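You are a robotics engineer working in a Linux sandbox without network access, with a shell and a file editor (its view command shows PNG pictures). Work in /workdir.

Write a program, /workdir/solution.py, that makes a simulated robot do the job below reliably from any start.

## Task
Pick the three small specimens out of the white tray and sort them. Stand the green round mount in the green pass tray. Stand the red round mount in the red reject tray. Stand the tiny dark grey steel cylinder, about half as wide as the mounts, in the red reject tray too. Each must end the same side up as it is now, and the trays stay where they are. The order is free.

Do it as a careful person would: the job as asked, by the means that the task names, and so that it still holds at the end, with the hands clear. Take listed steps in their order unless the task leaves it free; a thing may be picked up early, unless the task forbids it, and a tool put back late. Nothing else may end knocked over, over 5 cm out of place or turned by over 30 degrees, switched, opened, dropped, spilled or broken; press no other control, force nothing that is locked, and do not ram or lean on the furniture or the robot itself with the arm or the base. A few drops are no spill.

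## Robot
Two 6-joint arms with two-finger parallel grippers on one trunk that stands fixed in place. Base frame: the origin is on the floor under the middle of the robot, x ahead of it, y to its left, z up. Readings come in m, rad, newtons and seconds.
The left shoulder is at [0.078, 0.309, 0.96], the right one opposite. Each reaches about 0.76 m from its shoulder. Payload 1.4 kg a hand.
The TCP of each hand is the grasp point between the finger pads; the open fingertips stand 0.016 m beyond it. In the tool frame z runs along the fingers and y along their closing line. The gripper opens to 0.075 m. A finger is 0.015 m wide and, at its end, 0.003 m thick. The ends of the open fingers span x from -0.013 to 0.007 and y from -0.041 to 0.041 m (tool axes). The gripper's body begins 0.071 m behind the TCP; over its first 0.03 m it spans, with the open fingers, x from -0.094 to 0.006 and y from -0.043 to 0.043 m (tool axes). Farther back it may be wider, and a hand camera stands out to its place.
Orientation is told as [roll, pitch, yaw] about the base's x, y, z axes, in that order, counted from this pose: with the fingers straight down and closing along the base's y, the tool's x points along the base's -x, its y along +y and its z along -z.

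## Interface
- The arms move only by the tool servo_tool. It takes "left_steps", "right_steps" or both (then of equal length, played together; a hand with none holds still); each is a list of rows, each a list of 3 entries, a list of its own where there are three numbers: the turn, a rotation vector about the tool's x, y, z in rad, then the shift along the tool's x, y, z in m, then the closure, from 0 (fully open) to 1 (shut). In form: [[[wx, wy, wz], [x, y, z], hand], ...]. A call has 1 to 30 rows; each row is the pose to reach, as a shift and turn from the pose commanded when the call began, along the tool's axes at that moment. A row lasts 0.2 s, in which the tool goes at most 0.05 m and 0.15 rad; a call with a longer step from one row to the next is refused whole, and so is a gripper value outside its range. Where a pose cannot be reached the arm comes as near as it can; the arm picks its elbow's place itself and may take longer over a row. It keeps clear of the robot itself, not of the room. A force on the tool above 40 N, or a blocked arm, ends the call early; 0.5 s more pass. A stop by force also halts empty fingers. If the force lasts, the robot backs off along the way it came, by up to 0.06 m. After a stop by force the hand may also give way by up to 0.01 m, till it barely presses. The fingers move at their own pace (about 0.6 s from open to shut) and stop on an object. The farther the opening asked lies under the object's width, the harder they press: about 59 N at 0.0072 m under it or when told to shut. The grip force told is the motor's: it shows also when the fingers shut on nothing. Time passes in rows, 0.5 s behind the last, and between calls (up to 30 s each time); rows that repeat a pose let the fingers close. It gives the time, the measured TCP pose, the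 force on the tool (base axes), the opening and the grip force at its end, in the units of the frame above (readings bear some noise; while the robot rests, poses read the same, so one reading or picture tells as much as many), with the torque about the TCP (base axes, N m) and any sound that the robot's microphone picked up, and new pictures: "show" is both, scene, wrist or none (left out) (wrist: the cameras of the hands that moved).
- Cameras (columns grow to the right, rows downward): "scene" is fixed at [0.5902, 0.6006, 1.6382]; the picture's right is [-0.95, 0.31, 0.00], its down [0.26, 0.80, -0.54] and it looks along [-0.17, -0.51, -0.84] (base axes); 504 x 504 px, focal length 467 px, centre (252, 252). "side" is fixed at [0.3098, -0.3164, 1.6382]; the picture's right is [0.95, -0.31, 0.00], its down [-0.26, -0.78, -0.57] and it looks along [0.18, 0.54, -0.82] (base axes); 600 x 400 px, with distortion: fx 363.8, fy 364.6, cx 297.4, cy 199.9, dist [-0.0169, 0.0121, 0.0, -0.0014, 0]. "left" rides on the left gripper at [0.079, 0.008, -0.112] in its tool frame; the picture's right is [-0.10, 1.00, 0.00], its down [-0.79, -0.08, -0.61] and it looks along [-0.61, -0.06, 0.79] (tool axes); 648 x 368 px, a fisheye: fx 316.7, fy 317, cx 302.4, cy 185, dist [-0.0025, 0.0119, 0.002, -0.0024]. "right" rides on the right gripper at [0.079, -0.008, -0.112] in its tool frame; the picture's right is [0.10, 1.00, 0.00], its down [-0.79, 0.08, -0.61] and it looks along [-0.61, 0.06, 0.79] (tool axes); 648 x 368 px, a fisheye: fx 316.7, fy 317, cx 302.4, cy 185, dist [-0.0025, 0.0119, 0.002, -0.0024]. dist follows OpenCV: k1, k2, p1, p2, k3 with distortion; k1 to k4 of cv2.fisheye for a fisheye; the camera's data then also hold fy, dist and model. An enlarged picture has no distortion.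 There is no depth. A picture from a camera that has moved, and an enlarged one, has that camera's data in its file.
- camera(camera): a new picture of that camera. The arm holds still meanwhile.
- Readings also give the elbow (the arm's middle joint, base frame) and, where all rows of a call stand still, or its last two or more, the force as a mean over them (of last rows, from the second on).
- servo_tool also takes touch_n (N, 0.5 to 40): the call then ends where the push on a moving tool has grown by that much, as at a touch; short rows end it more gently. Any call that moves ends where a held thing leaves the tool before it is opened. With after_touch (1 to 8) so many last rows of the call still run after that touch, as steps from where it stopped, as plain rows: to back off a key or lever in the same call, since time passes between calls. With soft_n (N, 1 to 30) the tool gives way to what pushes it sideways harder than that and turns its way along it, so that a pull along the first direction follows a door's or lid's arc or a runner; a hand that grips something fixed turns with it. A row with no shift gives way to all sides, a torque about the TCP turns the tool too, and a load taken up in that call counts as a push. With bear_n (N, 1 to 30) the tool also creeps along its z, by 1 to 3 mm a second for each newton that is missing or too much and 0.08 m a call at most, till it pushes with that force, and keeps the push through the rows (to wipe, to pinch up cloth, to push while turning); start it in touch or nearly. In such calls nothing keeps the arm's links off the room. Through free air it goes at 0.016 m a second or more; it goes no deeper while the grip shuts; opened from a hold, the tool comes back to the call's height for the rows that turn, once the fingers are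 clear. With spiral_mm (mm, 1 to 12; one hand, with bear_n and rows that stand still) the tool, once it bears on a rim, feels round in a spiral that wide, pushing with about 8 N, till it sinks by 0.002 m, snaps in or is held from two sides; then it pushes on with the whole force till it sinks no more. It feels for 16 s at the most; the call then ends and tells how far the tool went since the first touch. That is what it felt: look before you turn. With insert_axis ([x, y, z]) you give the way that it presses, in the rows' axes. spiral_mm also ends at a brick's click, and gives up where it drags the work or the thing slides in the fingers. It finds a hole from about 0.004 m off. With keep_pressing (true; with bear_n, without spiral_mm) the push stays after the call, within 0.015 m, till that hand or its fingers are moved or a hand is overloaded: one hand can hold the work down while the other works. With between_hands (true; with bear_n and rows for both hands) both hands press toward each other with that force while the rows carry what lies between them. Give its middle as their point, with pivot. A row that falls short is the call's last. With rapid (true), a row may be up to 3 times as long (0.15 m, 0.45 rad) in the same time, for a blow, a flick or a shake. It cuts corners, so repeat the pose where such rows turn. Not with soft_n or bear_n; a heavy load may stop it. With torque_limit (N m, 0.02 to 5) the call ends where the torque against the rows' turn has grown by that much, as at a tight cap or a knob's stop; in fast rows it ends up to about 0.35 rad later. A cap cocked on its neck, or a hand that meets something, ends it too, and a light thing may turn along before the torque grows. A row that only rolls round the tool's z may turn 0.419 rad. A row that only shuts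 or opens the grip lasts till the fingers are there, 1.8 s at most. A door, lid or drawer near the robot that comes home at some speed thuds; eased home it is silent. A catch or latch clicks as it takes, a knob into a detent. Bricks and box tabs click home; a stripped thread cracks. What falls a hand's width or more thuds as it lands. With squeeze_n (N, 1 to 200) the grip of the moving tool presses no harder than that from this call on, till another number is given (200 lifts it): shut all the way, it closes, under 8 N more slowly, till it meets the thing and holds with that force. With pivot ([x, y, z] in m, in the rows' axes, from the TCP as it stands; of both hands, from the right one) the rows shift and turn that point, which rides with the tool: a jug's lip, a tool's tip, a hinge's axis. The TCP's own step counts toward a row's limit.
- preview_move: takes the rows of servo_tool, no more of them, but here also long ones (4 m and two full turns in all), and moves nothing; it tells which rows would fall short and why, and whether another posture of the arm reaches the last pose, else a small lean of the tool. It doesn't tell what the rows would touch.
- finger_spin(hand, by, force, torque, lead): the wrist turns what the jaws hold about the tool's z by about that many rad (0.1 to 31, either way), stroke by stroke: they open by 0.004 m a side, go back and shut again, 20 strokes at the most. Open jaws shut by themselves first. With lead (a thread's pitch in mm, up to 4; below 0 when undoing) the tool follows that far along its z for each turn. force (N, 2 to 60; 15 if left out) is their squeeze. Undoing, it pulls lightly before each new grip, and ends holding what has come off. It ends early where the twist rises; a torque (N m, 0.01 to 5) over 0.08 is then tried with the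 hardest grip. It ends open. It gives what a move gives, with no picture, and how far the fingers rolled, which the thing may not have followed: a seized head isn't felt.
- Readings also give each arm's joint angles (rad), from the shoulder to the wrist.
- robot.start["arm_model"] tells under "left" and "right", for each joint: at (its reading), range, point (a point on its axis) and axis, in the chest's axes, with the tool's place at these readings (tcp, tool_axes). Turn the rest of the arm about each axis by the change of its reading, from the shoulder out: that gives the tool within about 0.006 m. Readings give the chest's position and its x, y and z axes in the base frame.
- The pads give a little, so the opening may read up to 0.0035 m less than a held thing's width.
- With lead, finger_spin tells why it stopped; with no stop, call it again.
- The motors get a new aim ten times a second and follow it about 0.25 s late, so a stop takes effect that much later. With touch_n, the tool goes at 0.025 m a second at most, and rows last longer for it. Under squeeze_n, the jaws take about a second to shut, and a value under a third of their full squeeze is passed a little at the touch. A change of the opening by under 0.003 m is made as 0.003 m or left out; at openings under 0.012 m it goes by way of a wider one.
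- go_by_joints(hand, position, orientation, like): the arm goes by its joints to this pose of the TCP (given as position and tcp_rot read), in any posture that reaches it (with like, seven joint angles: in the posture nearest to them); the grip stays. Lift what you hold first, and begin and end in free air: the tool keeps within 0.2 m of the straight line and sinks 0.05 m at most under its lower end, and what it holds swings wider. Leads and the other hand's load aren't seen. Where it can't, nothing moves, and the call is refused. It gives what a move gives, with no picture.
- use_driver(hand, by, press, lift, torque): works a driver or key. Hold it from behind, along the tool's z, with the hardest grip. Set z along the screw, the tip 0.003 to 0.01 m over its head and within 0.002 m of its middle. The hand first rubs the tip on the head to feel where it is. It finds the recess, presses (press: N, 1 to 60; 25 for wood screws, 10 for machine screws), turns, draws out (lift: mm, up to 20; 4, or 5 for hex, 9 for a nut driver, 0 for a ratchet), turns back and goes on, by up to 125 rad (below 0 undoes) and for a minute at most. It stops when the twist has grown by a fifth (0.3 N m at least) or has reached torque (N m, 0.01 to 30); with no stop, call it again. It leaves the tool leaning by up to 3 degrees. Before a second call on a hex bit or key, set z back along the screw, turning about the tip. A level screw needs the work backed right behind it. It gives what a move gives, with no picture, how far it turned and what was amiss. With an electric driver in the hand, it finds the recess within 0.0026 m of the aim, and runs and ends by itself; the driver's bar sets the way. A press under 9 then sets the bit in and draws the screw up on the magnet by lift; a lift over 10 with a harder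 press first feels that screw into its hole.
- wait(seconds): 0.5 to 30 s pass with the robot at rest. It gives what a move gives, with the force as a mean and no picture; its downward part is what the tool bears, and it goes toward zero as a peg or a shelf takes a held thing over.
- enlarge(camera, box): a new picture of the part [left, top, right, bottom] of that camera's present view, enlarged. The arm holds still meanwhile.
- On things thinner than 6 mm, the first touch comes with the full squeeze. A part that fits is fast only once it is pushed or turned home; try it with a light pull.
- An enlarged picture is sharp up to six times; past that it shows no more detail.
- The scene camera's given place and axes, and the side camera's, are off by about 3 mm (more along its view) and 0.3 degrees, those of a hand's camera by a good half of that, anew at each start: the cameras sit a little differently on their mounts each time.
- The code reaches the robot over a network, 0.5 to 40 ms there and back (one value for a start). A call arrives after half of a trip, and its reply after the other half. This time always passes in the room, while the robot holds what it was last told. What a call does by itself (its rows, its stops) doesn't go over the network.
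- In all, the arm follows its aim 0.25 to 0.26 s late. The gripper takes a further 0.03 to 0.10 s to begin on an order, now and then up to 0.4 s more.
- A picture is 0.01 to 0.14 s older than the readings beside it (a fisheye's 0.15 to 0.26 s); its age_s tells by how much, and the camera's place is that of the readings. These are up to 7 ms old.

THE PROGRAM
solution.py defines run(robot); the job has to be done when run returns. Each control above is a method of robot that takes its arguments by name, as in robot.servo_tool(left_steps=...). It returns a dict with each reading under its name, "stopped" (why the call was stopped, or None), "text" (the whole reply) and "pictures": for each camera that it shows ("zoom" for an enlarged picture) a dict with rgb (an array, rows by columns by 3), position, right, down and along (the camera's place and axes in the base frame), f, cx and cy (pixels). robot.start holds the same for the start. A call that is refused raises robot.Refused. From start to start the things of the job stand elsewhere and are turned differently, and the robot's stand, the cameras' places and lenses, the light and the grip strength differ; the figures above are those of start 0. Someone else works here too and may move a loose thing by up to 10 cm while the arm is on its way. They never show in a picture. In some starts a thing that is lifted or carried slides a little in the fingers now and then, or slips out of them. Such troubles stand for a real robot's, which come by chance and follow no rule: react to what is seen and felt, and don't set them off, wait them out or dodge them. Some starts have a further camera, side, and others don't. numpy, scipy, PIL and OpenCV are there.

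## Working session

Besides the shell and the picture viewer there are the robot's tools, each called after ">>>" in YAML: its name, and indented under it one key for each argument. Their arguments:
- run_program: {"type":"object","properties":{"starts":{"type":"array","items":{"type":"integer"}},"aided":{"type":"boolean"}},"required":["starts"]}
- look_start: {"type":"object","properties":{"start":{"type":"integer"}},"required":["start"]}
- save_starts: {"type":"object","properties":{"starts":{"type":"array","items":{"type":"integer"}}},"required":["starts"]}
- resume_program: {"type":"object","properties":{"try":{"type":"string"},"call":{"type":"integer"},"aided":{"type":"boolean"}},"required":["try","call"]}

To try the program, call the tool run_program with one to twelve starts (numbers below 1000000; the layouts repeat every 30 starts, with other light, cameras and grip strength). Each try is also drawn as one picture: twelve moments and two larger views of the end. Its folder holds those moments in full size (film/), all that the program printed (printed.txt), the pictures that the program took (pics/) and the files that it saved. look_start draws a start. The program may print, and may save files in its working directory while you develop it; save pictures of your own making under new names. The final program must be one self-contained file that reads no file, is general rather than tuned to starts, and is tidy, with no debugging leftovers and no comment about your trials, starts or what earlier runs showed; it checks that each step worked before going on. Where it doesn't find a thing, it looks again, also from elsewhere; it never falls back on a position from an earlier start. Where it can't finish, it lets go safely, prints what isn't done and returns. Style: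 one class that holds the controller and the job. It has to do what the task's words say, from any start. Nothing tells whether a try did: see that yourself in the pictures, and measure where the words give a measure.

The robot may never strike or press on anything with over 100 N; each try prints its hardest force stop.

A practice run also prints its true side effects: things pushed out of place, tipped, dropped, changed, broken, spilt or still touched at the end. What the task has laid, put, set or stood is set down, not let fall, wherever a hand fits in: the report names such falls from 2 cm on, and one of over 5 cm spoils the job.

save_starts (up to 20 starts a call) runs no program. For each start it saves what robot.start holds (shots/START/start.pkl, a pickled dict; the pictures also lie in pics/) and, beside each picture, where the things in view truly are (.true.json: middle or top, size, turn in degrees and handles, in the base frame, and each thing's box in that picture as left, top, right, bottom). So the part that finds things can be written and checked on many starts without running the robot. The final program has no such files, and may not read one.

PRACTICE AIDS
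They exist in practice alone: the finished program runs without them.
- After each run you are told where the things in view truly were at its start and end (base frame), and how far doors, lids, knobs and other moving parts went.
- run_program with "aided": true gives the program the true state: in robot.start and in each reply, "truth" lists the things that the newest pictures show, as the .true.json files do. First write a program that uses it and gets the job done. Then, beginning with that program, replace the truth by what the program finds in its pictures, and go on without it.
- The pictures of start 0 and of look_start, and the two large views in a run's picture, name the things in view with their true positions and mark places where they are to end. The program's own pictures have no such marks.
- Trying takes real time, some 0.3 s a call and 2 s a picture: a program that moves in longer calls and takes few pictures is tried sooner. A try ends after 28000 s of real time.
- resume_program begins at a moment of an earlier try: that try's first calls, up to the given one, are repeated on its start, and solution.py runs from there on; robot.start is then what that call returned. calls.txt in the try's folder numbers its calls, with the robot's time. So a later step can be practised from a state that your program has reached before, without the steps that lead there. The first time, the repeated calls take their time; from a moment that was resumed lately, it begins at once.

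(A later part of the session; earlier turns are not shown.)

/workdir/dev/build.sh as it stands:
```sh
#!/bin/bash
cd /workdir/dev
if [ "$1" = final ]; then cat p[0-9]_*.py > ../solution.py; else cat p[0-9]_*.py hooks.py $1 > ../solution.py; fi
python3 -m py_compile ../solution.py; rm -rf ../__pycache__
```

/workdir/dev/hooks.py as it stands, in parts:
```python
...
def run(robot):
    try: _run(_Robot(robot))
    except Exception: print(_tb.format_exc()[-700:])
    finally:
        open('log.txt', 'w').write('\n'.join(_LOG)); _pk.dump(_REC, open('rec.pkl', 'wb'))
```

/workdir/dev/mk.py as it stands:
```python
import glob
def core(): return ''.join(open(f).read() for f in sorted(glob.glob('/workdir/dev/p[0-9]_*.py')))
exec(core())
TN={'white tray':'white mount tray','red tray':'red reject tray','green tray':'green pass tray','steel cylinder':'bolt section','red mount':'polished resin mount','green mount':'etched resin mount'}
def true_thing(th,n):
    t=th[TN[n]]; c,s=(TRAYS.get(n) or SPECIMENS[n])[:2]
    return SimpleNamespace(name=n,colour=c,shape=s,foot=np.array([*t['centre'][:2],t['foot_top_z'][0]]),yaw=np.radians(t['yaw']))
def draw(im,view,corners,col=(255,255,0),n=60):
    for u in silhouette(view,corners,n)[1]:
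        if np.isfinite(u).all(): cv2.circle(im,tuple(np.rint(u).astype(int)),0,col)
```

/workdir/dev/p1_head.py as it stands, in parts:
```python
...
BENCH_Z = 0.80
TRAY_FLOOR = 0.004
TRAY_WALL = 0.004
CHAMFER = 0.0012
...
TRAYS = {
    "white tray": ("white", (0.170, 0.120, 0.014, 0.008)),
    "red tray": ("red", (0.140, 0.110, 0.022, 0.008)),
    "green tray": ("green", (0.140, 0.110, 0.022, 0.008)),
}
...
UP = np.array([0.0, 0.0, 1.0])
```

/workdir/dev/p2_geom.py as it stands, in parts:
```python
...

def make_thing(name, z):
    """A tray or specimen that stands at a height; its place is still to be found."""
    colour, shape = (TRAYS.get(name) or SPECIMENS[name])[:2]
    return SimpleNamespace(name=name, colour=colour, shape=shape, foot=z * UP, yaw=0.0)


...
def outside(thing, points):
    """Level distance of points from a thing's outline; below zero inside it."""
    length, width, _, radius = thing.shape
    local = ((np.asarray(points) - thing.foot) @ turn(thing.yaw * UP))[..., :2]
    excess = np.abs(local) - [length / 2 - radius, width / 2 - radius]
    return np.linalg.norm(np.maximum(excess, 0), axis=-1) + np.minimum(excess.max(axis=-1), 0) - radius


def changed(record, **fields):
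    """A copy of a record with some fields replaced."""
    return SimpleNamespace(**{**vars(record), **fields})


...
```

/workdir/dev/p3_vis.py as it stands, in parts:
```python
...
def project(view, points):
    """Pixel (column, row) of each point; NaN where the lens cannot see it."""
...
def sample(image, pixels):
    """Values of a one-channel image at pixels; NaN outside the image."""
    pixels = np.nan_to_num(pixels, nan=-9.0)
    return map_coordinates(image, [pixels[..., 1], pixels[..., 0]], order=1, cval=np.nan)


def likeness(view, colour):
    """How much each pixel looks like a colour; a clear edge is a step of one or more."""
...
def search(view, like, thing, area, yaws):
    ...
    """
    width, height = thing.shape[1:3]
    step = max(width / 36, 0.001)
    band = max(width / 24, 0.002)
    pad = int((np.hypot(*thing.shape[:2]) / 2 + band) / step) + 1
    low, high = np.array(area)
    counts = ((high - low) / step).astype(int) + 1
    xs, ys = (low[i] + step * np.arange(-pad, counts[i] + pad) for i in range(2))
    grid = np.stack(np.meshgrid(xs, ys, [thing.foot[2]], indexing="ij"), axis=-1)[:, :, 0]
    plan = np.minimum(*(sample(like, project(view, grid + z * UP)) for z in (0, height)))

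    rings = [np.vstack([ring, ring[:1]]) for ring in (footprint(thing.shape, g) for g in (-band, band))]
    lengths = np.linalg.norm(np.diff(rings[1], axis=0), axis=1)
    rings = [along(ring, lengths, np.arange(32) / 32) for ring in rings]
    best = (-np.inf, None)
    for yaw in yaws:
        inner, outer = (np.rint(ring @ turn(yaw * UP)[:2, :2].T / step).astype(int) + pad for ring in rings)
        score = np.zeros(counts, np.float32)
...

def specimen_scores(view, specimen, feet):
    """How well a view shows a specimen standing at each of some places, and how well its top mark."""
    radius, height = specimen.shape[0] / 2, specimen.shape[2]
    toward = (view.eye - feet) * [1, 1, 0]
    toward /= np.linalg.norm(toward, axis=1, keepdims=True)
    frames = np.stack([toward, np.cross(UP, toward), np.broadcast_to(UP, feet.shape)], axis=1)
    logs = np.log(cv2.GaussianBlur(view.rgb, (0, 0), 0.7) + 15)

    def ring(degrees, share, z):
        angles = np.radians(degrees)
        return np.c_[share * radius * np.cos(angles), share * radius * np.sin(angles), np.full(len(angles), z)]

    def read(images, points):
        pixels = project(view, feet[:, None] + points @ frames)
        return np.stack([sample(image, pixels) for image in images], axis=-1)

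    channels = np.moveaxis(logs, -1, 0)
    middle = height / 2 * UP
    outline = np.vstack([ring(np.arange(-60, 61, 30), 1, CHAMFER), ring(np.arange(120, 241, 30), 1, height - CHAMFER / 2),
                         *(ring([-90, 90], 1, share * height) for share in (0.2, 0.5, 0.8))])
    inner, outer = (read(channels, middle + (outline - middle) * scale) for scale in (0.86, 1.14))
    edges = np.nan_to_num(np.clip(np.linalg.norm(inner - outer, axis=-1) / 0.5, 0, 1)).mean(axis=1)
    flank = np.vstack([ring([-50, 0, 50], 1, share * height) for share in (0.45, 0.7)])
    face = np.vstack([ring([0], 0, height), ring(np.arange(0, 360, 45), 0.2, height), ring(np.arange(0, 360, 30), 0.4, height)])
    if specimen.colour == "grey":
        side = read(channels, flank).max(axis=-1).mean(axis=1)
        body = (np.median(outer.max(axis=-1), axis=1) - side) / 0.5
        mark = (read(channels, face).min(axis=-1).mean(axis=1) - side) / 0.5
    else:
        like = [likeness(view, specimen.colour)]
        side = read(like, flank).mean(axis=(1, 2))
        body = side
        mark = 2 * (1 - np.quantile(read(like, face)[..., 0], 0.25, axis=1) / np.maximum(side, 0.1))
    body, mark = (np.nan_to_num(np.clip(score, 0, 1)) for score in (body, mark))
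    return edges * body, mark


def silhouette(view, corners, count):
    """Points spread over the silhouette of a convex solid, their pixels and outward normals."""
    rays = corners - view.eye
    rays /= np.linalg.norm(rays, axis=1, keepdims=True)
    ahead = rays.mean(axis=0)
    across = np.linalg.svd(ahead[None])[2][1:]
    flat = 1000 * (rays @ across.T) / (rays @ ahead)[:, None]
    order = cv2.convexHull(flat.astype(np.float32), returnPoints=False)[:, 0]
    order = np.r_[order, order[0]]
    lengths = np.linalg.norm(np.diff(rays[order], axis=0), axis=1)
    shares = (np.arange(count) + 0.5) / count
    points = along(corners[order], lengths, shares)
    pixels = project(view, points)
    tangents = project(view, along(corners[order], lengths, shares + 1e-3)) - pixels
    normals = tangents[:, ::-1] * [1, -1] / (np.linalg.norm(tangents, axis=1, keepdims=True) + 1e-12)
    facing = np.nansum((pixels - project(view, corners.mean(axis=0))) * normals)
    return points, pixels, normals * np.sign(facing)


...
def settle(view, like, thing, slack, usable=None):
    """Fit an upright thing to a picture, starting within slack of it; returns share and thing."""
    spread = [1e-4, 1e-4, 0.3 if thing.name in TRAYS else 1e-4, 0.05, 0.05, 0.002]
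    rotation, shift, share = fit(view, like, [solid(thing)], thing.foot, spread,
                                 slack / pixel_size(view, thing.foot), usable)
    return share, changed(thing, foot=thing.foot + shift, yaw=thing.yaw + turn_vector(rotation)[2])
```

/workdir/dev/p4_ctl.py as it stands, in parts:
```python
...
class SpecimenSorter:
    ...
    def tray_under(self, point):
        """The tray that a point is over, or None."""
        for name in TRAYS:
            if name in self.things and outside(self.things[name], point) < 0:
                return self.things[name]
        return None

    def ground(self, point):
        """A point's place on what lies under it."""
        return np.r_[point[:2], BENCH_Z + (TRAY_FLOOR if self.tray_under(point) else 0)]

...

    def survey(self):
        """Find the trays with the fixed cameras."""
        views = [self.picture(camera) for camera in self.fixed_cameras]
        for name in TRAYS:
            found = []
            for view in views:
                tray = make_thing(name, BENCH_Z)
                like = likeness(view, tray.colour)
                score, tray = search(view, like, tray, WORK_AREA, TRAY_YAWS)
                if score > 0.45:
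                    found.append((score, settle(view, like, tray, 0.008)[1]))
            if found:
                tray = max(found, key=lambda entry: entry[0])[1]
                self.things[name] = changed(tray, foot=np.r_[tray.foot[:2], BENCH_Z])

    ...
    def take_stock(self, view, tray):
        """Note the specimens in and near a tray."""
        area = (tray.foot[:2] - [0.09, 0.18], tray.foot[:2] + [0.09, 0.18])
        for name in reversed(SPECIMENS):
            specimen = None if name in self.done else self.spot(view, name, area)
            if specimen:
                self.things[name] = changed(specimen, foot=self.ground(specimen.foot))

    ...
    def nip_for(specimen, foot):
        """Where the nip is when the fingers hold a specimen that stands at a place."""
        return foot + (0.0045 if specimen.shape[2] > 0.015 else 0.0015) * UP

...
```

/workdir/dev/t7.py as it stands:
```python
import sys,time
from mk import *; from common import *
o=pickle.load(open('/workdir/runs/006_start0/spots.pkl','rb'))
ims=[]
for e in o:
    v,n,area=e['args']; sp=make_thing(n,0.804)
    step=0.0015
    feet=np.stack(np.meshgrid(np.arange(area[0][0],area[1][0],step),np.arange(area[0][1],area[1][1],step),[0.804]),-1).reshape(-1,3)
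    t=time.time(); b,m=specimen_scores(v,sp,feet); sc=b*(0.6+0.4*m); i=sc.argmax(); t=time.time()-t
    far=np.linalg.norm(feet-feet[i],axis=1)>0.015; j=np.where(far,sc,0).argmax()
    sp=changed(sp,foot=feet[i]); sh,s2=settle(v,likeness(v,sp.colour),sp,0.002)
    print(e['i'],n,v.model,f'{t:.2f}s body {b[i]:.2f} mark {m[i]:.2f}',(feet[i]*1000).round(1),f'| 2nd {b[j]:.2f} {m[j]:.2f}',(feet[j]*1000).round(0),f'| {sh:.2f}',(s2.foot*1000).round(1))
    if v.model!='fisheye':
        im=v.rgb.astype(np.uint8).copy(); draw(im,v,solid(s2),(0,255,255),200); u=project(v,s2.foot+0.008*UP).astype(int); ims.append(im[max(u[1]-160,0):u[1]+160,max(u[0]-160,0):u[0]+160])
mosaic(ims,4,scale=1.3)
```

View /workdir/dev/a.png

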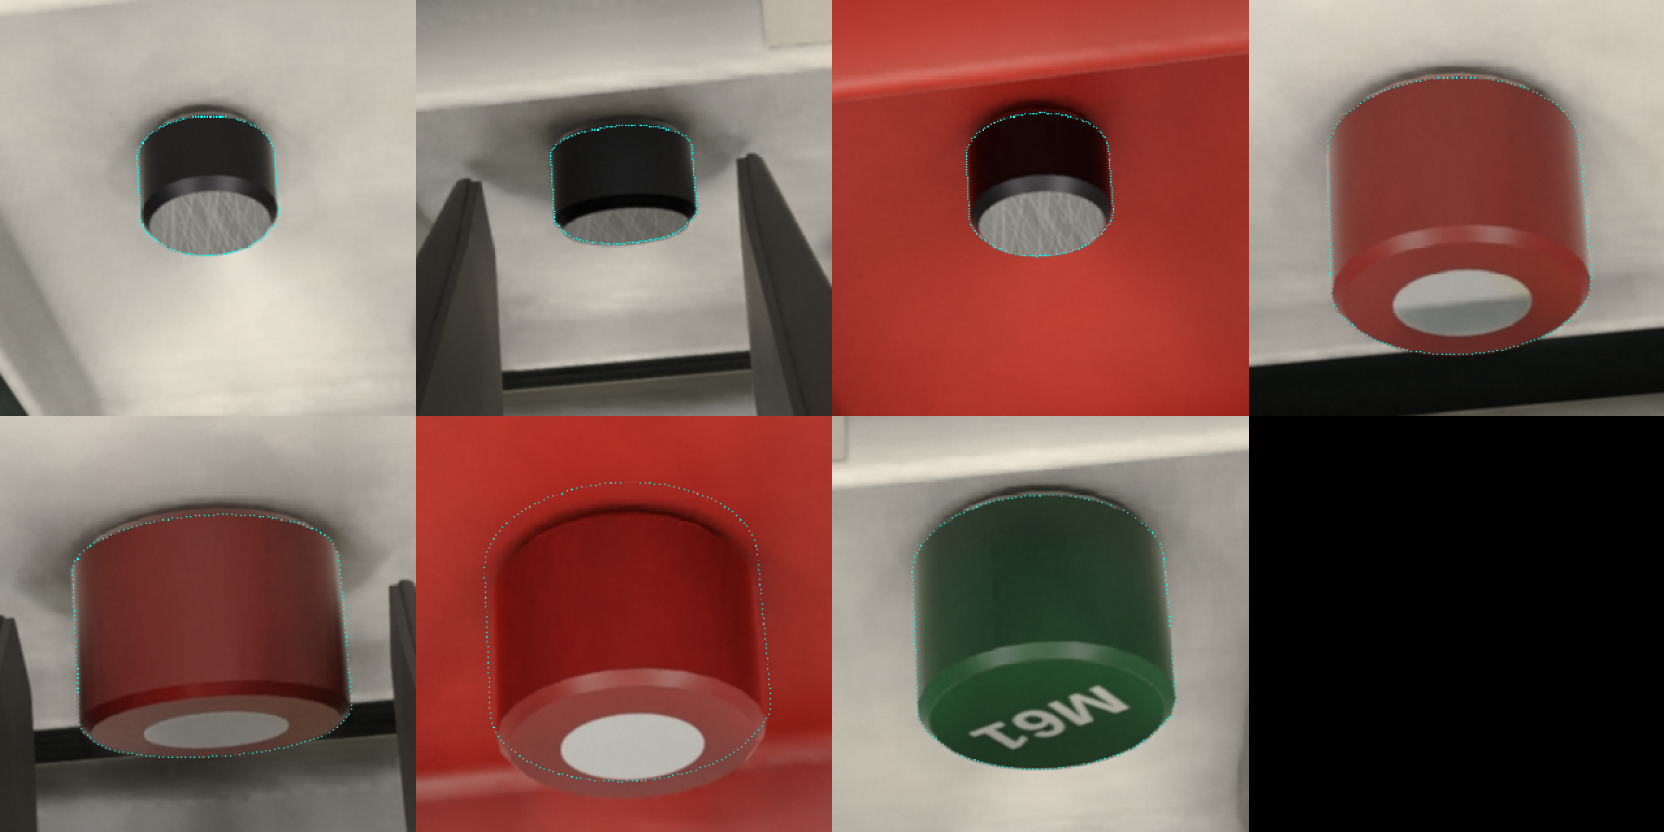

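```bash
cd /workdir/dev; python3 - <<'EOF'
s=open('p3_vis.py').read()
a=s.index('def specimen_scores'); b=s.index('def silhouette(')
new='''def specimen_scores(view, specimen, feet):
    """How well a view shows a specimen that stands at each of some places, and how well its top mark."""
    radius, height = specimen.shape[0] / 2, specimen.shape[2]
    toward = (view.eye - feet) * [1, 1, 0]
    toward /= np.linalg.norm(toward, axis=1, keepdims=True)
    frames = np.stack([toward, np.cross(UP, toward), np.broadcast_to(UP, feet.shape)], axis=1)
    images = [*np.moveaxis(np.log(cv2.GaussianBlur(view.rgb, (0, 0), 0.7) + 15), -1, 0), likeness(view, specimen.colour)]

    def ring(degrees, share, z):
        angles = np.radians(degrees)
        return np.c_[share * radius * np.cos(angles), share * radius * np.sin(angles), np.full(len(angles), z)]

    def read(points):
        pixels = project(view, feet[:, None] + points @ frames)
        values = np.stack([sample(image, pixels) for image in images], axis=-1)
        return values[..., :3], values[..., 3]

    outline = np.vstack([ring(range(120, 241, 30), 1, height - CHAMFER / 2), ring(range(-60, 61, 30), 1, CHAMFER),
                         *(ring([-90, 90], 1, share * height) for share in (0.2, 0.5, 0.8))])
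    (core, core_like), (inner, _), (outer, _), (around, around_like) = (
        read(scale * outline + (1 - scale) * height / 2 * UP) for scale in (0.84, 0.94, 1.06, 1.16))
    edges = np.tanh(np.linalg.norm(core - around, axis=-1) / 0.5) + np.tanh(np.linalg.norm(inner - outer, axis=-1) / 0.3)
    flank, flank_like = read(np.vstack([ring([-50, 0, 50], 1, share * height) for share in (0.45, 0.7)]))
    face, face_like = read(np.vstack([ring(range(0, 360, 40), share, height) for share in (0.15, 0.4)]))
    if specimen.colour == "grey":
        own = (around.max(axis=-1) - core.max(axis=-1)) / 0.4
        own[:, :5] = 2 - np.ptp(core[:, :5], axis=-1) / 0.3
        mark = (face.min(axis=-1).mean(axis=1) - flank.max(axis=-1).mean(axis=1)) / 0.5
    else:
        own = np.minimum(core_like, flank_like.mean(axis=1, keepdims=True))
        mark = 2 - 2 * np.quantile(face_like, 0.25, axis=1) / np.maximum(flank_like.mean(axis=1), 0.1)
    return np.nan_to_num(edges / 2 * np.clip(own, 0, 1)).mean(axis=1), np.nan_to_num(np.clip(mark, 0, 1))


'''
open('p3_vis.py','w').write(s[:a]+new+s[b:])
EOF
python3 t7.py
```

```text
8 green mount fisheye 0.72s body 0.87 mark 1.00 [519.3 469.9 804. ] | 2nd 0.42 1.00 [534. 471. 804.] | 0.88 [521.7 469.6 801.5]
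8 red mount fisheye 0.63s body 0.99 mark 1.00 [574.8 417.4 804. ] | 2nd 0.51 1.00 [590. 416. 804.] | 0.77 [572.4 417.7 804. ]
8 steel cylinder fisheye 0.73s body 0.88 mark 1.00 [525.3 367.9 804. ] | 2nd 0.67 1.00 [630. 485. 804.] | 1.00 [527.1 367.1 802.8]
10 green mount fisheye 0.69s body 0.90 mark 1.00 [519.3 469.9 804. ] | 2nd 0.42 1.00 [534. 473. 804.] | 0.87 [522.  469.7 801.4]
10 red mount fisheye 0.63s body 0.98 mark 1.00 [574.8 417.4 804. ] | 2nd 0.51 1.00 [590. 417. 804.] | 0.66 [572.7 417.9 803.9]
10 steel cylinder fisheye 0.69s body 0.88 mark 1.00 [523.8 367.9 804. ] | 2nd 0.65 1.00 [630. 483. 804.] | 1.00 [527.5 367.  802.7]
14 steel cylinder None 0.04s body 0.85 mark 1.00 [525.7 366.  804. ] | 2nd 0.28 0.00 [511. 365. 804.] | 1.00 [526.1 365.4 803.4]
19 steel cylinder None 0.04s body 0.88 mark 1.00 [531.9 365.9 804. ] | 2nd 0.70 0.00 [517. 367. 804.] | 1.00 [527.3 366.7 805.3]
38 steel cylinder None 0.03s body 0.91 mark 1.00 [491.3 250.8 804. ] | 2nd 0.20 0.00 [476. 249. 804.] | 1.00 [490.2 250.3 804.4]
43 green mount fisheye 0.66s body 0.91 mark 1.00 [519.3 468.4 804. ] | 2nd 0.42 1.00 [534. 470. 804.] | 0.88 [521.9 468.3 801.4]
43 red mount fisheye 0.63s body 0.97 mark 1.00 [574.8 415.9 804. ] | 2nd 0.50 1.00 [590. 414. 804.] | 0.85 [572.1 416.  804.1]
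47 red mount None 0.04s body 0.99 mark 1.00 [574.5 413.4 804. ] | 2nd 0.40 1.00 [589. 412. 804.] | 0.85 [574.7 413.1 802.9]
51 red mount None 0.03s body 0.77 mark 1.00 [575.8 413.7 804. ] | 2nd 0.52 1.00 [591. 412. 804.] | 0.88 [573.5 413.5 805.7]
70 red mount None 0.04s body 0.82 mark 1.00 [541.3 253.  804. ] | 2nd 0.48 0.00 [556. 250. 804.] | 0.00 [541.3 253.  804. ]
75 green mount fisheye 0.59s body 0.92 mark 1.00 [519.3 468.4 804. ] | 2nd 0.41 1.00 [534. 470. 804.] | 0.86 [521.7 468.3 801.5]
79 green mount None 0.03s body 0.95 mark 1.00 [516.7 468.6 804. ] | 2nd 0.44 1.00 [532. 467. 804.] | 0.72 [519.8 468.7 802.4]
```

```bash
cd /workdir/dev; python3 - <<'EOF'
s=open('p4_ctl.py').read()
a=s.index('    def ground(self'); b=s.index('    def survey(')
new='''    def ground(self, points):
        """The places of points on what lies under them."""
        points = np.array(points, float)
        trays = [outside(self.things[name], points) < 0 for name in TRAYS if name in self.things]
        points[..., 2] = BENCH_Z + TRAY_FLOOR * np.any(trays, axis=0)
        return points

    def spot(self, view, name, area):
        """A specimen that stands in an area of a view, or None."""
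        specimen = make_thing(name, BENCH_Z)
        for step in (specimen.shape[0] / 12, 0.0005):
            feet = self.ground(grid(area, step))
            body, mark = specimen_scores(view, specimen, feet)
            best = np.argmax(body * (0.6 + 0.4 * mark))
            area = (feet[best, :2] - step, feet[best, :2] + step)
        if body[best] < 0.55:
            return None
        specimen = changed(specimen, foot=feet[best], upright=mark[best] > 0.5)
        tray = self.tray_under(specimen.foot)

        def over_the_rim(points):
            rays = view.eye - points
            heights = np.maximum(BENCH_Z + tray.shape[2] - points[:, 2:], 0)
            return outside(tray, points + rays * heights / rays[:, 2:]) < -TRAY_WALL - 0.001

        share, fitted = settle(view, likeness(view, specimen.colour), specimen, 0.002, over_the_rim if tray else None)
        return fitted if share > 0.5 else specimen

'''
s=s[:a]+new+s[b:]
s=s.replace("area = (tray.foot[:2] - [0.09, 0.18], tray.foot[:2] + [0.09, 0.18])","area = (tray.foot[:2] - [0.07, 0.18], tray.foot[:2] + [0.07, 0.18])")
s=s.replace("(0.0045 if specimen.shape[2] > 0.015 else 0.0015)","(0.0055 if specimen.shape[2] > 0.015 else 0.0025)")
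open('p4_ctl.py','w').write(s)
s=open('p2_geom.py').read()
s=s.replace('''def make_thing(''','''def grid(area, step):
    """Points on the bench that cover an area, given by its two corners."""
    xs, ys = (np.arange(low, high + step / 2, step) for low, high in zip(*area))
    return np.stack(np.meshgrid(xs, ys, [BENCH_Z]), axis=-1).reshape(-1, 3)


def make_thing(''')
open('p2_geom.py','w').write(s)
s=open('p3_vis.py').read()
s=s.replace("    grid = np.stack(","    plane = np.stack(").replace("project(view, grid + z * UP)","project(view, plane + z * UP)")
open('p3_vis.py','w').write(s)
EOF
./build.sh
```

```text
(no output)
```

>>> run_program:
  starts: [0,1,2,3,4,5]

```text
start 0: the program ran to its end; ended at 135 s after 110 calls; force stops 0; side effects: none; picture: runs/007_start0/film.png
truly, at the start (base frame, m): etched resin mount middle [0.523, 0.459, 0.814], turned -61.0 degrees; green pass tray middle [0.55, -0.08, 0.811], turned -163.0 degrees; polished resin mount middle [0.577, 0.407, 0.814], turned -101.0 degrees; red reject tray middle [0.52, 0.251, 0.811], turned 1.0 degrees; bolt section middle [0.53, 0.357, 0.809], turned 180.0 degrees; white mount tray middle [0.55, 0.407, 0.807], turned -90.0 degrees; spectrometer power switch middle [0.615, -0.02, 0.885], turned to 0.0 degrees (shut 0.0, open 70.0); spectrometer spark button middle [0.623, 0.2, 0.89], slid to -0.0 (shut 0.0, open 0.003); spectrometer setting sample middle [0.57, 0.727, 0.807], turned -100.0 degrees
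truly, at the end (base frame, m): etched resin mount middle [0.537, -0.081, 0.814], turned -61.0 degrees; green pass tray middle [0.55, -0.08, 0.811], turned -163.0 degrees; polished resin mount middle [0.543, 0.249, 0.814], turned -102.0 degrees; red reject tray middle [0.52, 0.251, 0.811], turned 1.0 degrees; bolt section middle [0.496, 0.248, 0.809], turned -180.0 degrees; white mount tray middle [0.55, 0.407, 0.807], turned -90.0 degrees; steel test disc middle [0.543, -0.588, 0.811], turned -93.0 degrees; steel test disc middle [0.543, -0.65, 0.811], turned -109.0 degrees; steel test disc middle [0.597, -0.588, 0.811], turned -106.0 degrees; blue disc tray middle [0.57, -0.65, 0.807], turned -90.0 degrees; steel test disc middle [0.543, -0.712, 0.811], turned -90.0 degrees; steel test disc middle [0.597, -0.65, 0.811], turned -110.0 degrees; spectrometer spark button middle [0.623, 0.2, 0.89], slid to -0.0 (shut 0.0, open 0.003); micro tester power switch middle [0.695, -0.47, 0.858], turned to 0.0 degrees (shut 0.0, open 70.0); spectrometer setting sample middle [0.57, 0.727, 0.807], turned -100.0 degrees
truly, parts that move: spectrometer power switch turns from 0 (shut) to 70 (open) degrees: 0 at the start, 0 to 0 on the way, 0 at the end; spectrometer spark button slides from 0 (shut) to 3 (open) mm: -0 at the start, -0 to -0 on the way, -0 at the end; micro tester power switch turns from 0 (shut) to 70 (open) degrees: 0 at the start, 0 to 0 on the way, 0 at the end; second hardness bench drawer slides from 0 (shut) to 380 (open) mm: 0 at the start, 0 to 0 on the way, 0 at the end; microscope focus dial turns from 0 (shut) to 240 (open) degrees: 0 at the start, 0 to 0 on the way, 0 at the end; spark stand clamp lever turns from -4 (shut) to 100 (open) degrees: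 100 at the start, 100 to 100 on the way, 100 at the end; microscope picture button slides from 0 (shut) to 3 (open) mm: -0 at the start, -0 to -0 on the way, -0 at the end; third hardness bench drawer slides from 0 (shut) to 380 (open) mm: 0 at the start, 0 to 0 on the way, 0 at the end

start 1: the program ran to its end; ended at 36 s after 28 calls; force stops 0; side effects: mount tray is still touched; section is still touched; picture: runs/007_start1/film.png
truly, at the start (base frame, m): etched resin mount middle [0.523, 0.117, 0.814], turned -61.0 degrees; green pass tray middle [0.532, -0.355, 0.811], turned -179.0 degrees; polished resin mount middle [0.577, 0.065, 0.814], turned -101.0 degrees; red reject tray middle [0.523, -0.167, 0.811], turned -175.0 degrees; bolt section middle [0.53, 0.015, 0.809], turned 180.0 degrees; spectrometer power switch middle [0.615, -0.07, 0.885], turned to 0.0 degrees (shut 0.0, open 70.0); spectrometer setting sample middle [0.57, 0.385, 0.807], turned -100.0 degrees; white mount tray middle [0.55, 0.065, 0.807], turned -90.0 degrees; micro tester start button middle [0.703, -0.43, 0.865], slid to -0.0 (shut 0.0, open 0.003)
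truly, at the end (base frame, m): etched resin mount middle [0.526, 0.119, 0.814], turned -60.0 degrees; green pass tray middle [0.532, -0.355, 0.811], turned -179.0 degrees; polished resin mount middle [0.581, 0.068, 0.814], turned -100.0 degrees; red reject tray middle [0.523, -0.167, 0.811], turned -175.0 degrees; bolt section middle [0.534, 0.016, 0.809], turned -179.0 degrees; white mount tray middle [0.554, 0.068, 0.807], turned -89.0 degrees; spectrometer power switch middle [0.615, -0.07, 0.885], turned to 0.0 degrees (shut 0.0, open 70.0); spectrometer spark button middle [0.623, 0.15, 0.89], slid to -0.0 (shut 0.0, open 0.003); second hardness bench drawer middle [0.64, 0.26, 0.665], slid to 0.0 (shut 0.0, open 0.38); spectrometer setting sample middle [0.57, 0.385, 0.807], turned -100.0 degrees; third hardness bench drawer middle [0.64, -0.36, 0.665], slid to 0.0 (shut 0.0, open 0.38)
truly, parts that move: spectrometer power switch turns from 0 (shut) to 70 (open) degrees: 0 at the start, 0 to 0 on the way, 0 at the end; micro tester start button slides from 0 (shut) to 3 (open) mm: -0 at the start, -0 to -0 on the way, -0 at the end; micro tester power switch turns from 0 (shut) to 70 (open) degrees: 0 at the start, 0 to 0 on the way, 0 at the end; spectrometer spark button slides from 0 (shut) to 3 (open) mm: -0 at the start, -0 to -0 on the way, -0 at the end; second hardness bench drawer slides from 0 (shut) to 380 (open) mm: 0 at the start, 0 to 0 on the way, 0 at the end; third hardness bench drawer slides from 0 (shut) to 380 (open) mm: 0 at the start, 0 to 0 on the way, 0 at the end
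Traceback (most recent call last):
  File "solution.py", line 913, in run
    try: _run(_Robot(robot))
         ~~~~^^^^^^^^^^^^^^^
  File "solution.py", line 865, in run
    SpecimenSorter(robot).run()
    ~~~~~~~~~~~~~~~~~~~~~~~~~^^
  File "solution.py", line 854, in run
    self.pick(hand, name)
    ~~~~~~~~~^^^^^^^^^^^^
  File "solution.py", line 892, in w
    o = fn(self, *a, **k); x = ''
  File "solution.py", line 804, in pick
    raise RuntimeError(f"the fingers missed the {name}")
RuntimeError: the fingers missed the steel cylinder

start 2: the program ran to its end; ended at 101 s after 85 calls; force stops 0; side effects: none; picture: runs/007_start2/film.png
truly, at the start (base frame, m): etched resin mount middle [0.423, 0.121, 0.814], turned -61.0 degrees; green pass tray middle [0.513, -0.364, 0.811], turned 136.0 degrees; polished resin mount middle [0.477, 0.069, 0.814], turned -101.0 degrees; red reject tray middle [0.436, -0.126, 0.811], turned 50.0 degrees; bolt section middle [0.43, 0.019, 0.809], turned 180.0 degrees; spectrometer setting sample middle [0.47, 0.389, 0.807], turned -100.0 degrees; spectrometer power switch middle [0.515, -0.07, 0.885], turned to 0.0 degrees (shut 0.0, open 70.0); white mount tray middle [0.45, 0.069, 0.807], turned -90.0 degrees; micro tester start button middle [0.603, -0.43, 0.865], slid to -0.0 (shut 0.0, open 0.003); spectrometer spark button middle [0.523, 0.15, 0.89], slid to -0.0 (shut 0.0, open 0.003); third hardness bench drawer middle [0.54, -0.36, 0.665], slid to 0.0 (shut 0.0, open 0.38); micro tester power switch middle [0.595, -0.52, 0.858], turned to 0.0 degrees (shut 0.0, open 70.0); second hardness bench drawer middle [0.54, 0.26, 0.665], slid to 0.0 (shut 0.0, open 0.38)
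truly, at the end (base frame, m): etched resin mount middle [0.441, 0.066, 0.814], turned -61.0 degrees; green pass tray middle [0.513, -0.364, 0.811], turned 136.0 degrees; polished resin mount middle [0.46, -0.105, 0.814], turned -102.0 degrees; red reject tray middle [0.436, -0.127, 0.811], turned 50.0 degrees; bolt section middle [0.421, -0.135, 0.809], turned 180.0 degrees; white mount tray middle [0.45, 0.068, 0.807], turned -90.0 degrees; spectrometer spark button middle [0.523, 0.15, 0.89], slid to -0.0 (shut 0.0, open 0.003); spectrometer power switch middle [0.515, -0.07, 0.885], turned to 0.0 degrees (shut 0.0, open 70.0); spectrometer setting sample middle [0.47, 0.389, 0.807], turned -100.0 degrees; second hardness bench drawer middle [0.54, 0.26, 0.665], slid to 0.0 (shut 0.0, open 0.38); microscope picture button middle [0.603, 0.73, 0.865], slid to -0.0 (shut 0.0, open 0.003)
truly, parts that move: spectrometer power switch turns from 0 (shut) to 70 (open) degrees: 0 at the start, 0 to 0 on the way, 0 at the end; micro tester start button slides from 0 (shut) to 3 (open) mm: -0 at the start, -0 to -0 on the way, -0 at the end; spectrometer spark button slides from 0 (shut) to 3 (open) mm: -0 at the start, -0 to -0 on the way, -0 at the end; third hardness bench drawer slides from 0 (shut) to 380 (open) mm: 0 at the start, 0 to 0 on the way, 0 at the end; micro tester power switch turns from 0 (shut) to 70 (open) degrees: 0 at the start, 0 to 0 on the way, 0 at the end; second hardness bench drawer slides from 0 (shut) to 380 (open) mm: 0 at the start, 0 to 0 on the way, 0 at the end; microscope picture button slides from 0 (shut) to 3 (open) mm: -0 at the start, -0 to -0 on the way, -0 at the end
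Traceback (most recent call last):
  File "solution.py", line 913, in run
    try: _run(_Robot(robot))
         ~~~~^^^^^^^^^^^^^^^
  File "solution.py", line 865, in run
    SpecimenSorter(robot).run()
    ~~~~~~~~~~~~~~~~~~~~~~~~~^^
  File "solution.py", line 854, in run
    self.pick(hand, name)
    ~~~~~~~~~^^^^^^^^^^^^
  File "solution.py", line 892, in w
    o = fn(self, *a, **k); x = ''
  File "solution.py", line 793, in pick
    raise RuntimeError(f"the {name} is not where it was")
RuntimeError: the green mount is not where it was

start 3: the program ran to its end; ended at 123 s after 100 calls; force stops 0; side effects: none; picture: runs/007_start3/film.png
truly, at the start (base frame, m): etched resin mount middle [0.473, 0.234, 0.814], turned -61.0 degrees; green pass tray middle [0.507, -0.285, 0.811], turned 113.0 degrees; polished resin mount middle [0.527, 0.182, 0.814], turned -101.0 degrees; red reject tray middle [0.482, -0.021, 0.811], turned -150.0 degrees; bolt section middle [0.48, 0.132, 0.809], turned 180.0 degrees; spectrometer power switch middle [0.565, -0.12, 0.885], turned to 0.0 degrees (shut 0.0, open 70.0); spectrometer setting sample middle [0.52, 0.502, 0.807], turned -100.0 degrees; spectrometer spark button middle [0.573, 0.1, 0.89], slid to -0.0 (shut 0.0, open 0.003); white mount tray middle [0.5, 0.182, 0.807], turned -90.0 degrees
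truly, at the end (base frame, m): etched resin mount middle [0.493, 0.149, 0.814], turned -61.0 degrees; green pass tray middle [0.507, -0.285, 0.811], turned 113.0 degrees; polished resin mount middle [0.507, -0.009, 0.814], turned -101.0 degrees; red reject tray middle [0.482, -0.021, 0.811], turned -150.0 degrees; bolt section middle [0.471, -0.039, 0.809], turned 180.0 degrees; spectrometer setting sample middle [0.52, 0.502, 0.807], turned -100.0 degrees; steel test disc middle [0.493, -0.688, 0.811], turned -93.0 degrees; white mount tray middle [0.5, 0.182, 0.807], turned -90.0 degrees; micro tester start button middle [0.653, -0.48, 0.865], slid to -0.0 (shut 0.0, open 0.003); steel test disc middle [0.547, -0.688, 0.811], turned -106.0 degrees; micro tester power switch middle [0.645, -0.57, 0.858], turned to 0.0 degrees (shut 0.0, open 70.0); steel test disc middle [0.493, -0.75, 0.811], turned -109.0 degrees; blue disc tray middle [0.52, -0.75, 0.807], turned -90.0 degrees; steel test disc middle [0.547, -0.75, 0.811], turned -110.0 degrees; third hardness bench drawer middle [0.59, -0.41, 0.665], slid to 0.0 (shut 0.0, open 0.38); spectrometer power switch middle [0.565, -0.12, 0.885], turned to 0.0 degrees (shut 0.0, open 70.0)
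truly, parts that move: spectrometer power switch turns from 0 (shut) to 70 (open) degrees: 0 at the start, 0 to 0 on the way, 0 at the end; spectrometer spark button slides from 0 (shut) to 3 (open) mm: -0 at the start, -0 to -0 on the way, -0 at the end; micro tester start button slides from 0 (shut) to 3 (open) mm: -0 at the start, -0 to -0 on the way, -0 at the end; micro tester power switch turns from 0 (shut) to 70 (open) degrees: 0 at the start, 0 to 0 on the way, 0 at the end; third hardness bench drawer slides from 0 (shut) to 380 (open) mm: 0 at the start, 0 to 0 on the way, 0 at the end; second hardness bench drawer slides from 0 (shut) to 380 (open) mm: 0 at the start, 0 to 0 on the way, 0 at the end; spark stand clamp lever turns from -4 (shut) to 100 (open) degrees: 100 at the start, 100 to 100 on the way, 100 at the end
hings[tray.name])
                    ~~~~~~~~~~~~^^^^^^^^^^^^^^^^^
  File "solution.py", line 892, in w
    o = fn(self, *a, **k); x = ''
  File "solution.py", line 657, in look_at
    self.travel(hand, np.r_[self.things[name].foot[:2] - [LOOK_BACK, 0], LOOK_Z], tolerance=0.012)
    ~~~~~~~~~~~^^^^^^^^^^^^^^^^^^^^^^^^^^^^^^^^^^^^^^^^^^^^^^^^^^^^^^^^^^^^^^^^^^^^^^^^^^^^^^^^^^^
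  File "solution.py", line 508, in travel
    self.move(hand, nip, yaw, speed, tolerance)
    ~~~~~~~~~^^^^^^^^^^^^^^^^^^^^^^^^^^^^^^^^^^
  File "solution.py", line 470, in move
    raise RuntimeError(f"the {hand.side} hand cannot reach {np.round(nip, 3)}")
RuntimeError: the right hand cannot reach [0.403 0.184 0.885]

start 4: the program ran to its end; ended at 53 s after 41 calls; force stops 0; side effects: none; picture: runs/007_start4/film.png
truly, at the start (base frame, m): etched resin mount middle [0.423, 0.119, 0.814], turned -61.0 degrees; green pass tray middle [0.504, -0.389, 0.811], turned 129.0 degrees; polished resin mount middle [0.477, 0.067, 0.814], turned -101.0 degrees; red reject tray middle [0.446, -0.113, 0.811], turned -13.0 degrees; bolt section middle [0.43, 0.017, 0.809], turned 180.0 degrees; spectrometer power switch middle [0.515, -0.07, 0.885], turned to 0.0 degrees (shut 0.0, open 70.0); spectrometer setting sample middle [0.47, 0.387, 0.807], turned -100.0 degrees; white mount tray middle [0.45, 0.067, 0.807], turned -90.0 degrees; spectrometer spark button middle [0.523, 0.15, 0.89], slid to -0.0 (shut 0.0, open 0.003); micro tester start button middle [0.603, -0.43, 0.865], slid to -0.0 (shut 0.0, open 0.003)
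truly, at the end (base frame, m): etched resin mount middle [0.423, 0.119, 0.814], turned -61.0 degrees; green pass tray middle [0.504, -0.389, 0.811], turned 129.0 degrees; polished resin mount middle [0.477, 0.067, 0.814], turned -101.0 degrees; red reject tray middle [0.446, -0.113, 0.811], turned -13.0 degrees; bolt section middle [0.42, -0.103, 0.809], turned -178.0 degrees; spectrometer power switch middle [0.515, -0.07, 0.885], turned to 0.0 degrees (shut 0.0, open 70.0); white mount tray middle [0.45, 0.067, 0.807], turned -90.0 degrees; spectrometer setting sample middle [0.47, 0.387, 0.807], turned -100.0 degrees; spectrometer spark button middle [0.523, 0.15, 0.89], slid to -0.0 (shut 0.0, open 0.003); third hardness bench drawer middle [0.54, -0.36, 0.665], slid to 0.0 (shut 0.0, open 0.38); micro tester start button middle [0.603, -0.43, 0.865], slid to -0.0 (shut 0.0, open 0.003); second hardness bench drawer middle [0.54, 0.26, 0.665], slid to 0.0 (shut 0.0, open 0.38); microscope picture button middle [0.603, 0.73, 0.865], slid to -0.0 (shut 0.0, open 0.003)
truly, parts that move: spectrometer power switch turns from 0 (shut) to 70 (open) degrees: 0 at the start, 0 to 0 on the way, 0 at the end; spectrometer spark button slides from 0 (shut) to 3 (open) mm: -0 at the start, -0 to -0 on the way, -0 at the end; micro tester start button slides from 0 (shut) to 3 (open) mm: -0 at the start, -0 to -0 on the way, -0 at the end; second hardness bench drawer slides from 0 (shut) to 380 (open) mm: 0 at the start, 0 to 0 on the way, 0 at the end; microscope picture button slides from 0 (shut) to 3 (open) mm: -0 at the start, -0 to -0 on the way, -0 at the end; micro tester power switch turns from 0 (shut) to 70 (open) degrees: 0 at the start, 0 to 0 on the way,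 0 at the end; third hardness bench drawer slides from 0 (shut) to 380 (open) mm: 0 at the start, 0 to 0 on the way, 0 at the end
Traceback (most recent call last):
  File "solution.py", line 913, in run
    try: _run(_Robot(robot))
         ~~~~^^^^^^^^^^^^^^^
  File "solution.py", line 865, in run
    SpecimenSorter(robot).run()
    ~~~~~~~~~~~~~~~~~~~~~~~~~^^
  File "solution.py", line 853, in run
    hand, tray_name, relay = self.plan(self.things[name])
                             ~~~~~~~~~^^^^^^^^^^^^^^^^^^^
  File "solution.py", line 892, in w
    o = fn(self, *a, **k); x = ''
  File "solution.py", line 771, in plan
    raise RuntimeError(f"no hand can bring the {specimen.name} to the {goal.name}")
RuntimeError: no hand can bring the red mount to the red tray

start 5: the program ran to its end; ended at 56 s after 45 calls; force stops 0; side effects: none; picture: runs/007_start5/film.png
truly, at the start (base frame, m): etched resin mount middle [0.473, 0.285, 0.814], turned -61.0 degrees; green pass tray middle [0.57, -0.261, 0.811], turned 38.0 degrees; polished resin mount middle [0.527, 0.233, 0.814], turned -101.0 degrees; red reject tray middle [0.485, 0.019, 0.811], turned -26.0 degrees; bolt section middle [0.48, 0.183, 0.809], turned -180.0 degrees; spectrometer power switch middle [0.565, -0.07, 0.885], turned to 0.0 degrees (shut 0.0, open 70.0); spectrometer setting sample middle [0.52, 0.553, 0.807], turned -100.0 degrees; spectrometer spark button middle [0.573, 0.15, 0.89], slid to -0.0 (shut 0.0, open 0.003); white mount tray middle [0.5, 0.233, 0.807], turned -90.0 degrees
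truly, at the end (base frame, m): etched resin mount middle [0.473, 0.285, 0.814], turned -61.0 degrees; green pass tray middle [0.57, -0.261, 0.811], turned 38.0 degrees; polished resin mount middle [0.49, 0.178, 0.814], turned -99.0 degrees; red reject tray middle [0.485, 0.019, 0.811], turned -26.0 degrees; bolt section middle [0.459, 0.025, 0.809], turned 179.0 degrees; white mount tray middle [0.5, 0.233, 0.807], turned -90.0 degrees; spectrometer spark button middle [0.573, 0.15, 0.89], slid to -0.0 (shut 0.0, open 0.003); second hardness bench drawer middle [0.59, 0.26, 0.665], slid to 0.0 (shut 0.0, open 0.38); spectrometer power switch middle [0.565, -0.07, 0.885], turned to 0.0 degrees (shut 0.0, open 70.0); spectrometer setting sample middle [0.52, 0.553, 0.807], turned -100.0 degrees; steel test disc middle [0.493, -0.638, 0.811], turned -93.0 degrees; steel test disc middle [0.547, -0.638, 0.811], turned -106.0 degrees; steel test disc middle [0.493, -0.7, 0.811], turned -109.0 degrees; blue disc tray middle [0.52, -0.7, 0.807], turned -90.0 degrees; micro tester start button middle [0.653, -0.43, 0.865], slid to -0.0 (shut 0.0, open 0.003); micro tester power switch middle [0.645, -0.52, 0.858], turned to 0.0 degrees (shut 0.0, open 70.0)
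truly, parts that move: spectrometer power switch turns from 0 (shut) to 70 (open) degrees: 0 at the start, 0 to 0 on the way, 0 at the end; spectrometer spark button slides from 0 (shut) to 3 (open) mm: -0 at the start, -0 to -0 on the way, -0 at the end; micro tester start button slides from 0 (shut) to 3 (open) mm: -0 at the start, -0 to -0 on the way, -0 at the end; micro tester power switch turns from 0 (shut) to 70 (open) degrees: 0 at the start, 0 to 0 on the way, 0 at the end; second hardness bench drawer slides from 0 (shut) to 380 (open) mm: 0 at the start, 0 to 0 on the way, 0 at the end
Traceback (most recent call last):
  File "solution.py", line 913, in run
    try: _run(_Robot(robot))
         ~~~~^^^^^^^^^^^^^^^
  File "solution.py", line 865, in run
    SpecimenSorter(robot).run()
    ~~~~~~~~~~~~~~~~~~~~~~~~~^^
  File "solution.py", line 854, in run
    self.pick(hand, name)
    ~~~~~~~~~^^^^^^^^^^^^
  File "solution.py", line 892, in w
    o = fn(self, *a, **k); x = ''
  File "solution.py", line 793, in pick
    raise RuntimeError(f"the {name} is not where it was")
RuntimeError: the red mount is not where it was
```

```bash
cd /workdir/runs; sed -i 's/print(_tb.format_exc()\[-700:\])/_LOG.append(_tb.format_exc()); print(_tb.format_exc().splitlines()[-1])/' ../dev/hooks.py; echo == 1; grep -v "fit share" 007_start1/log.txt | tail -26 | cut -c1-190; echo == 2; grep -v "fit share" 007_start2/log.txt | tail -22 | cut -c1-190
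```

```text
== 1
  spot (<view>,red mount,([484.0, -122.4],[624.0, 237.6])) -> <red mount [576.2, 65.4, 805.8] 0> 
  spot (<view>,steel cylinder,([484.0, -122.4],[624.0, 237.6])) -> <steel cylinder [530.5, 13.5, 806.0] -0> 
      [11] r nip [450.7, 62.3, 876.4] lag [-1.1, -0.5, -8.5] F [2.9, 4.1, -0.2] gap 0.031 0.1
      [12] r nip [528.6, 11.3, 844.5] lag [-2.0, -2.0, 2.5] F [-4.8, -4.2, -0.2] gap 0.031 0.1
    [13] pic 6 {'camera': 'right', 'box': [233, 0, 402, 169]}
  spot (<view>,steel cylinder,([510.5, -6.5],[550.5, 33.5])) -> <steel cylinder [541.8, 19.8, 806.1] -0> 
  close_look (R,steel cylinder) -> <steel cylinder [541.8, 19.8, 804.0] -0> E [-2.3, 7.7, -3.5] d [-4.6, -9.8, -3.6] nip [528.6, 11.3, 842.4]
      [14] r nip [541.6, 21.1, 847.6] lag [-0.5, 1.3, 5.6] F [-4.1, -1.5, 0.1] gap 0.031 0.0
      [15] r nip [542.6, 21.5, 847.8] lag [0.2, 2.7, 10.2] F [-0.4, 1.1, 2.1] gap 0.031 0.1
      [16] r nip [542.1, 20.7, 841.7] lag [0.4, 3.3, 8.7] F [-3.0, -0.9, 1.9] gap 0.031 0.0
    [17] pic 7 {'camera': 'right', 'box': [223, 0, 397, 174]}
  spot (<view>,steel cylinder,([521.8, -0.2],[561.8, 39.8])) -> <steel cylinder [536.7, 17.9, 807.2] 0> 
  close_look (R,steel cylinder) -> <steel cylinder [536.7, 17.9, 804.0] 0> E [-2.3, 7.7, -3.5] d [-4.6, -9.8, -6.8] nip [542.1, 20.7, 838.5]
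      [18] r nip [537.3, 15.2, 820.0] lag [1.0, 0.6, 8.2] F [-0.8, 0.0, 2.1] gap 0.031 0.1
      [19] r nip [537.2, 17.2, 814.9] lag [1.5, -0.2, 11.5] F [-2.6, -1.4, 2.2] gap 0.0313 0.2
      [20] r nip [541.0, 20.1, 814.4] lag [5.5, 1.9, 19.3] F [-3.1, -2.1, 3.7] gap 0.0313 0.2
      [21] r nip [544.9, 24.7, 815.2] lag [12.3, 7.9, 26.2] F [1.0, -0.1, 5.1] gap 0.031 0.1
      [22] r nip [547.9, 25.1, 815.8] lag [21.3, 13.4, 33.5] F [3.1, 2.0, 4.4] gap 0.031 0.0
      [23] r nip [544.3, 21.9, 815.5] lag [26.3, 15.9, 40.5] F [2.2, 2.9, 4.6] gap 0.031 0.1
    [24] pic 8 {'camera': 'right', 'box': [200, 29, 399, 228]}
  spot (<view>,steel cylinder,([516.7, -2.1],[556.7, 37.9])) -> None 
  close_look (R,steel cylinder) -> None E [-2.3, 7.7, -3.5] d [-4.6, -9.8, -6.8] nip [544.3, 21.9, 815.5]
      [25] r nip [543.5, 21.3, 815.5] lag [31.2, 18.2, 47.4] F [2.8, 2.5, 6.0] gap 0.031 0.0
      [26] r nip [541.2, 19.6, 815.0] lag [34.1, 19.1, 54.0] F [-0.9, 0.3, 7.7] gap 0.031 0.0
      [27] r nip [541.4, 22.2, 815.3] lag [37.6, 22.8, 60.9] F [2.8, 1.9, 7.4] gap 0.031 0.0
      [28] r nip [539.5, 22.2, 813.3] lag [35.8, 22.8, 59.0] F [1.1, -0.3, 6.1] gap 0.0 18.5
== 2
  spot (<view>,red mount,([437.1, -123.7],[477.1, -83.7])) -> <red mount [455.6, -103.7, 804.0] 0> 
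  close_look (R,red mount) -> <red mount [455.6, -103.7, 804.0] 0> E [-0.6, -1.7, 1.7] d [-8.6, 4.4, 3.7] nip [448.2, -108.3, 843.3]
[76] t91.0 look_at (R,red tray)
      [77] r nip [449.7, -108.4, 884.1] lag [-1.1, -1.0, -8.2] F [-0.2, 0.6, -2.1] gap 0.0437 0.1
      [78] r nip [340.1, -125.3, 885.2] lag [3.3, 1.2, 0.2] F [3.4, 2.0, -0.5] gap 0.0437 0.1
    [79] pic 16 {'camera': 'right'}
  register (R,<view>,red tray) -> True E [-0.6, -1.6, 1.4] d [-8.1, 4.1, 4.2] nip [340.6, -125.7, 885.7] <red tray [431.7, -126.6, 800.0] 50>
  look_at (R,red tray) -> <view> 
  plan (<green mount [419.7, 120.2, 804.0] 0>) -> (R,green tray,None) 
[79] t94.3 pick (R,green mount)
[79] t94.3 look_at (R,white tray)
      [80] r nip [348.6, 66.9, 888.0] lag [-1.6, -1.3, 3.0] F [-1.4, -4.4, -0.7] gap 0.0437 0.0
    [81] pic 17 {'camera': 'right'}
  register (R,<view>,white tray) -> True E [0.1, -1.4, 1.6] d [-9.8, 3.8, -0.2] nip [346.7, 66.9, 883.6] <white tray [445.2, 68.0, 800.0] 90>
  look_at (R,white tray) -> <view> 
  spot (<view>,green mount,([375.2, -112.0],[515.2, 248.0])) -> <green mount [420.4, 120.6, 801.8] 0> 
      [82] r nip [346.7, 67.0, 883.6] lag [-1.6, -1.2, 3.0] F [-1.2, -4.2, 0.1] gap 0.0437 0.2
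      [83] r nip [418.9, 120.7, 847.3] lag [-1.7, -0.1, 5.2] F [-4.8, -6.7, -0.6] gap 0.0437 0.0
      [84] r nip [420.1, 120.1, 841.6] lag [-1.5, -0.5, 3.8] F [-4.5, -5.7, -0.5] gap 0.0437 0.1
    [85] pic 18 {'camera': 'right', 'box': [227, 0, 400, 173]}
  spot (<view>,green mount,([400.4, 100.6],[440.4, 140.6])) -> None 
  close_look (R,green mount) -> None E [0.1, -1.4, 1.6] d [-9.8, 3.8, -0.2] nip [420.1, 120.1, 841.6]
```

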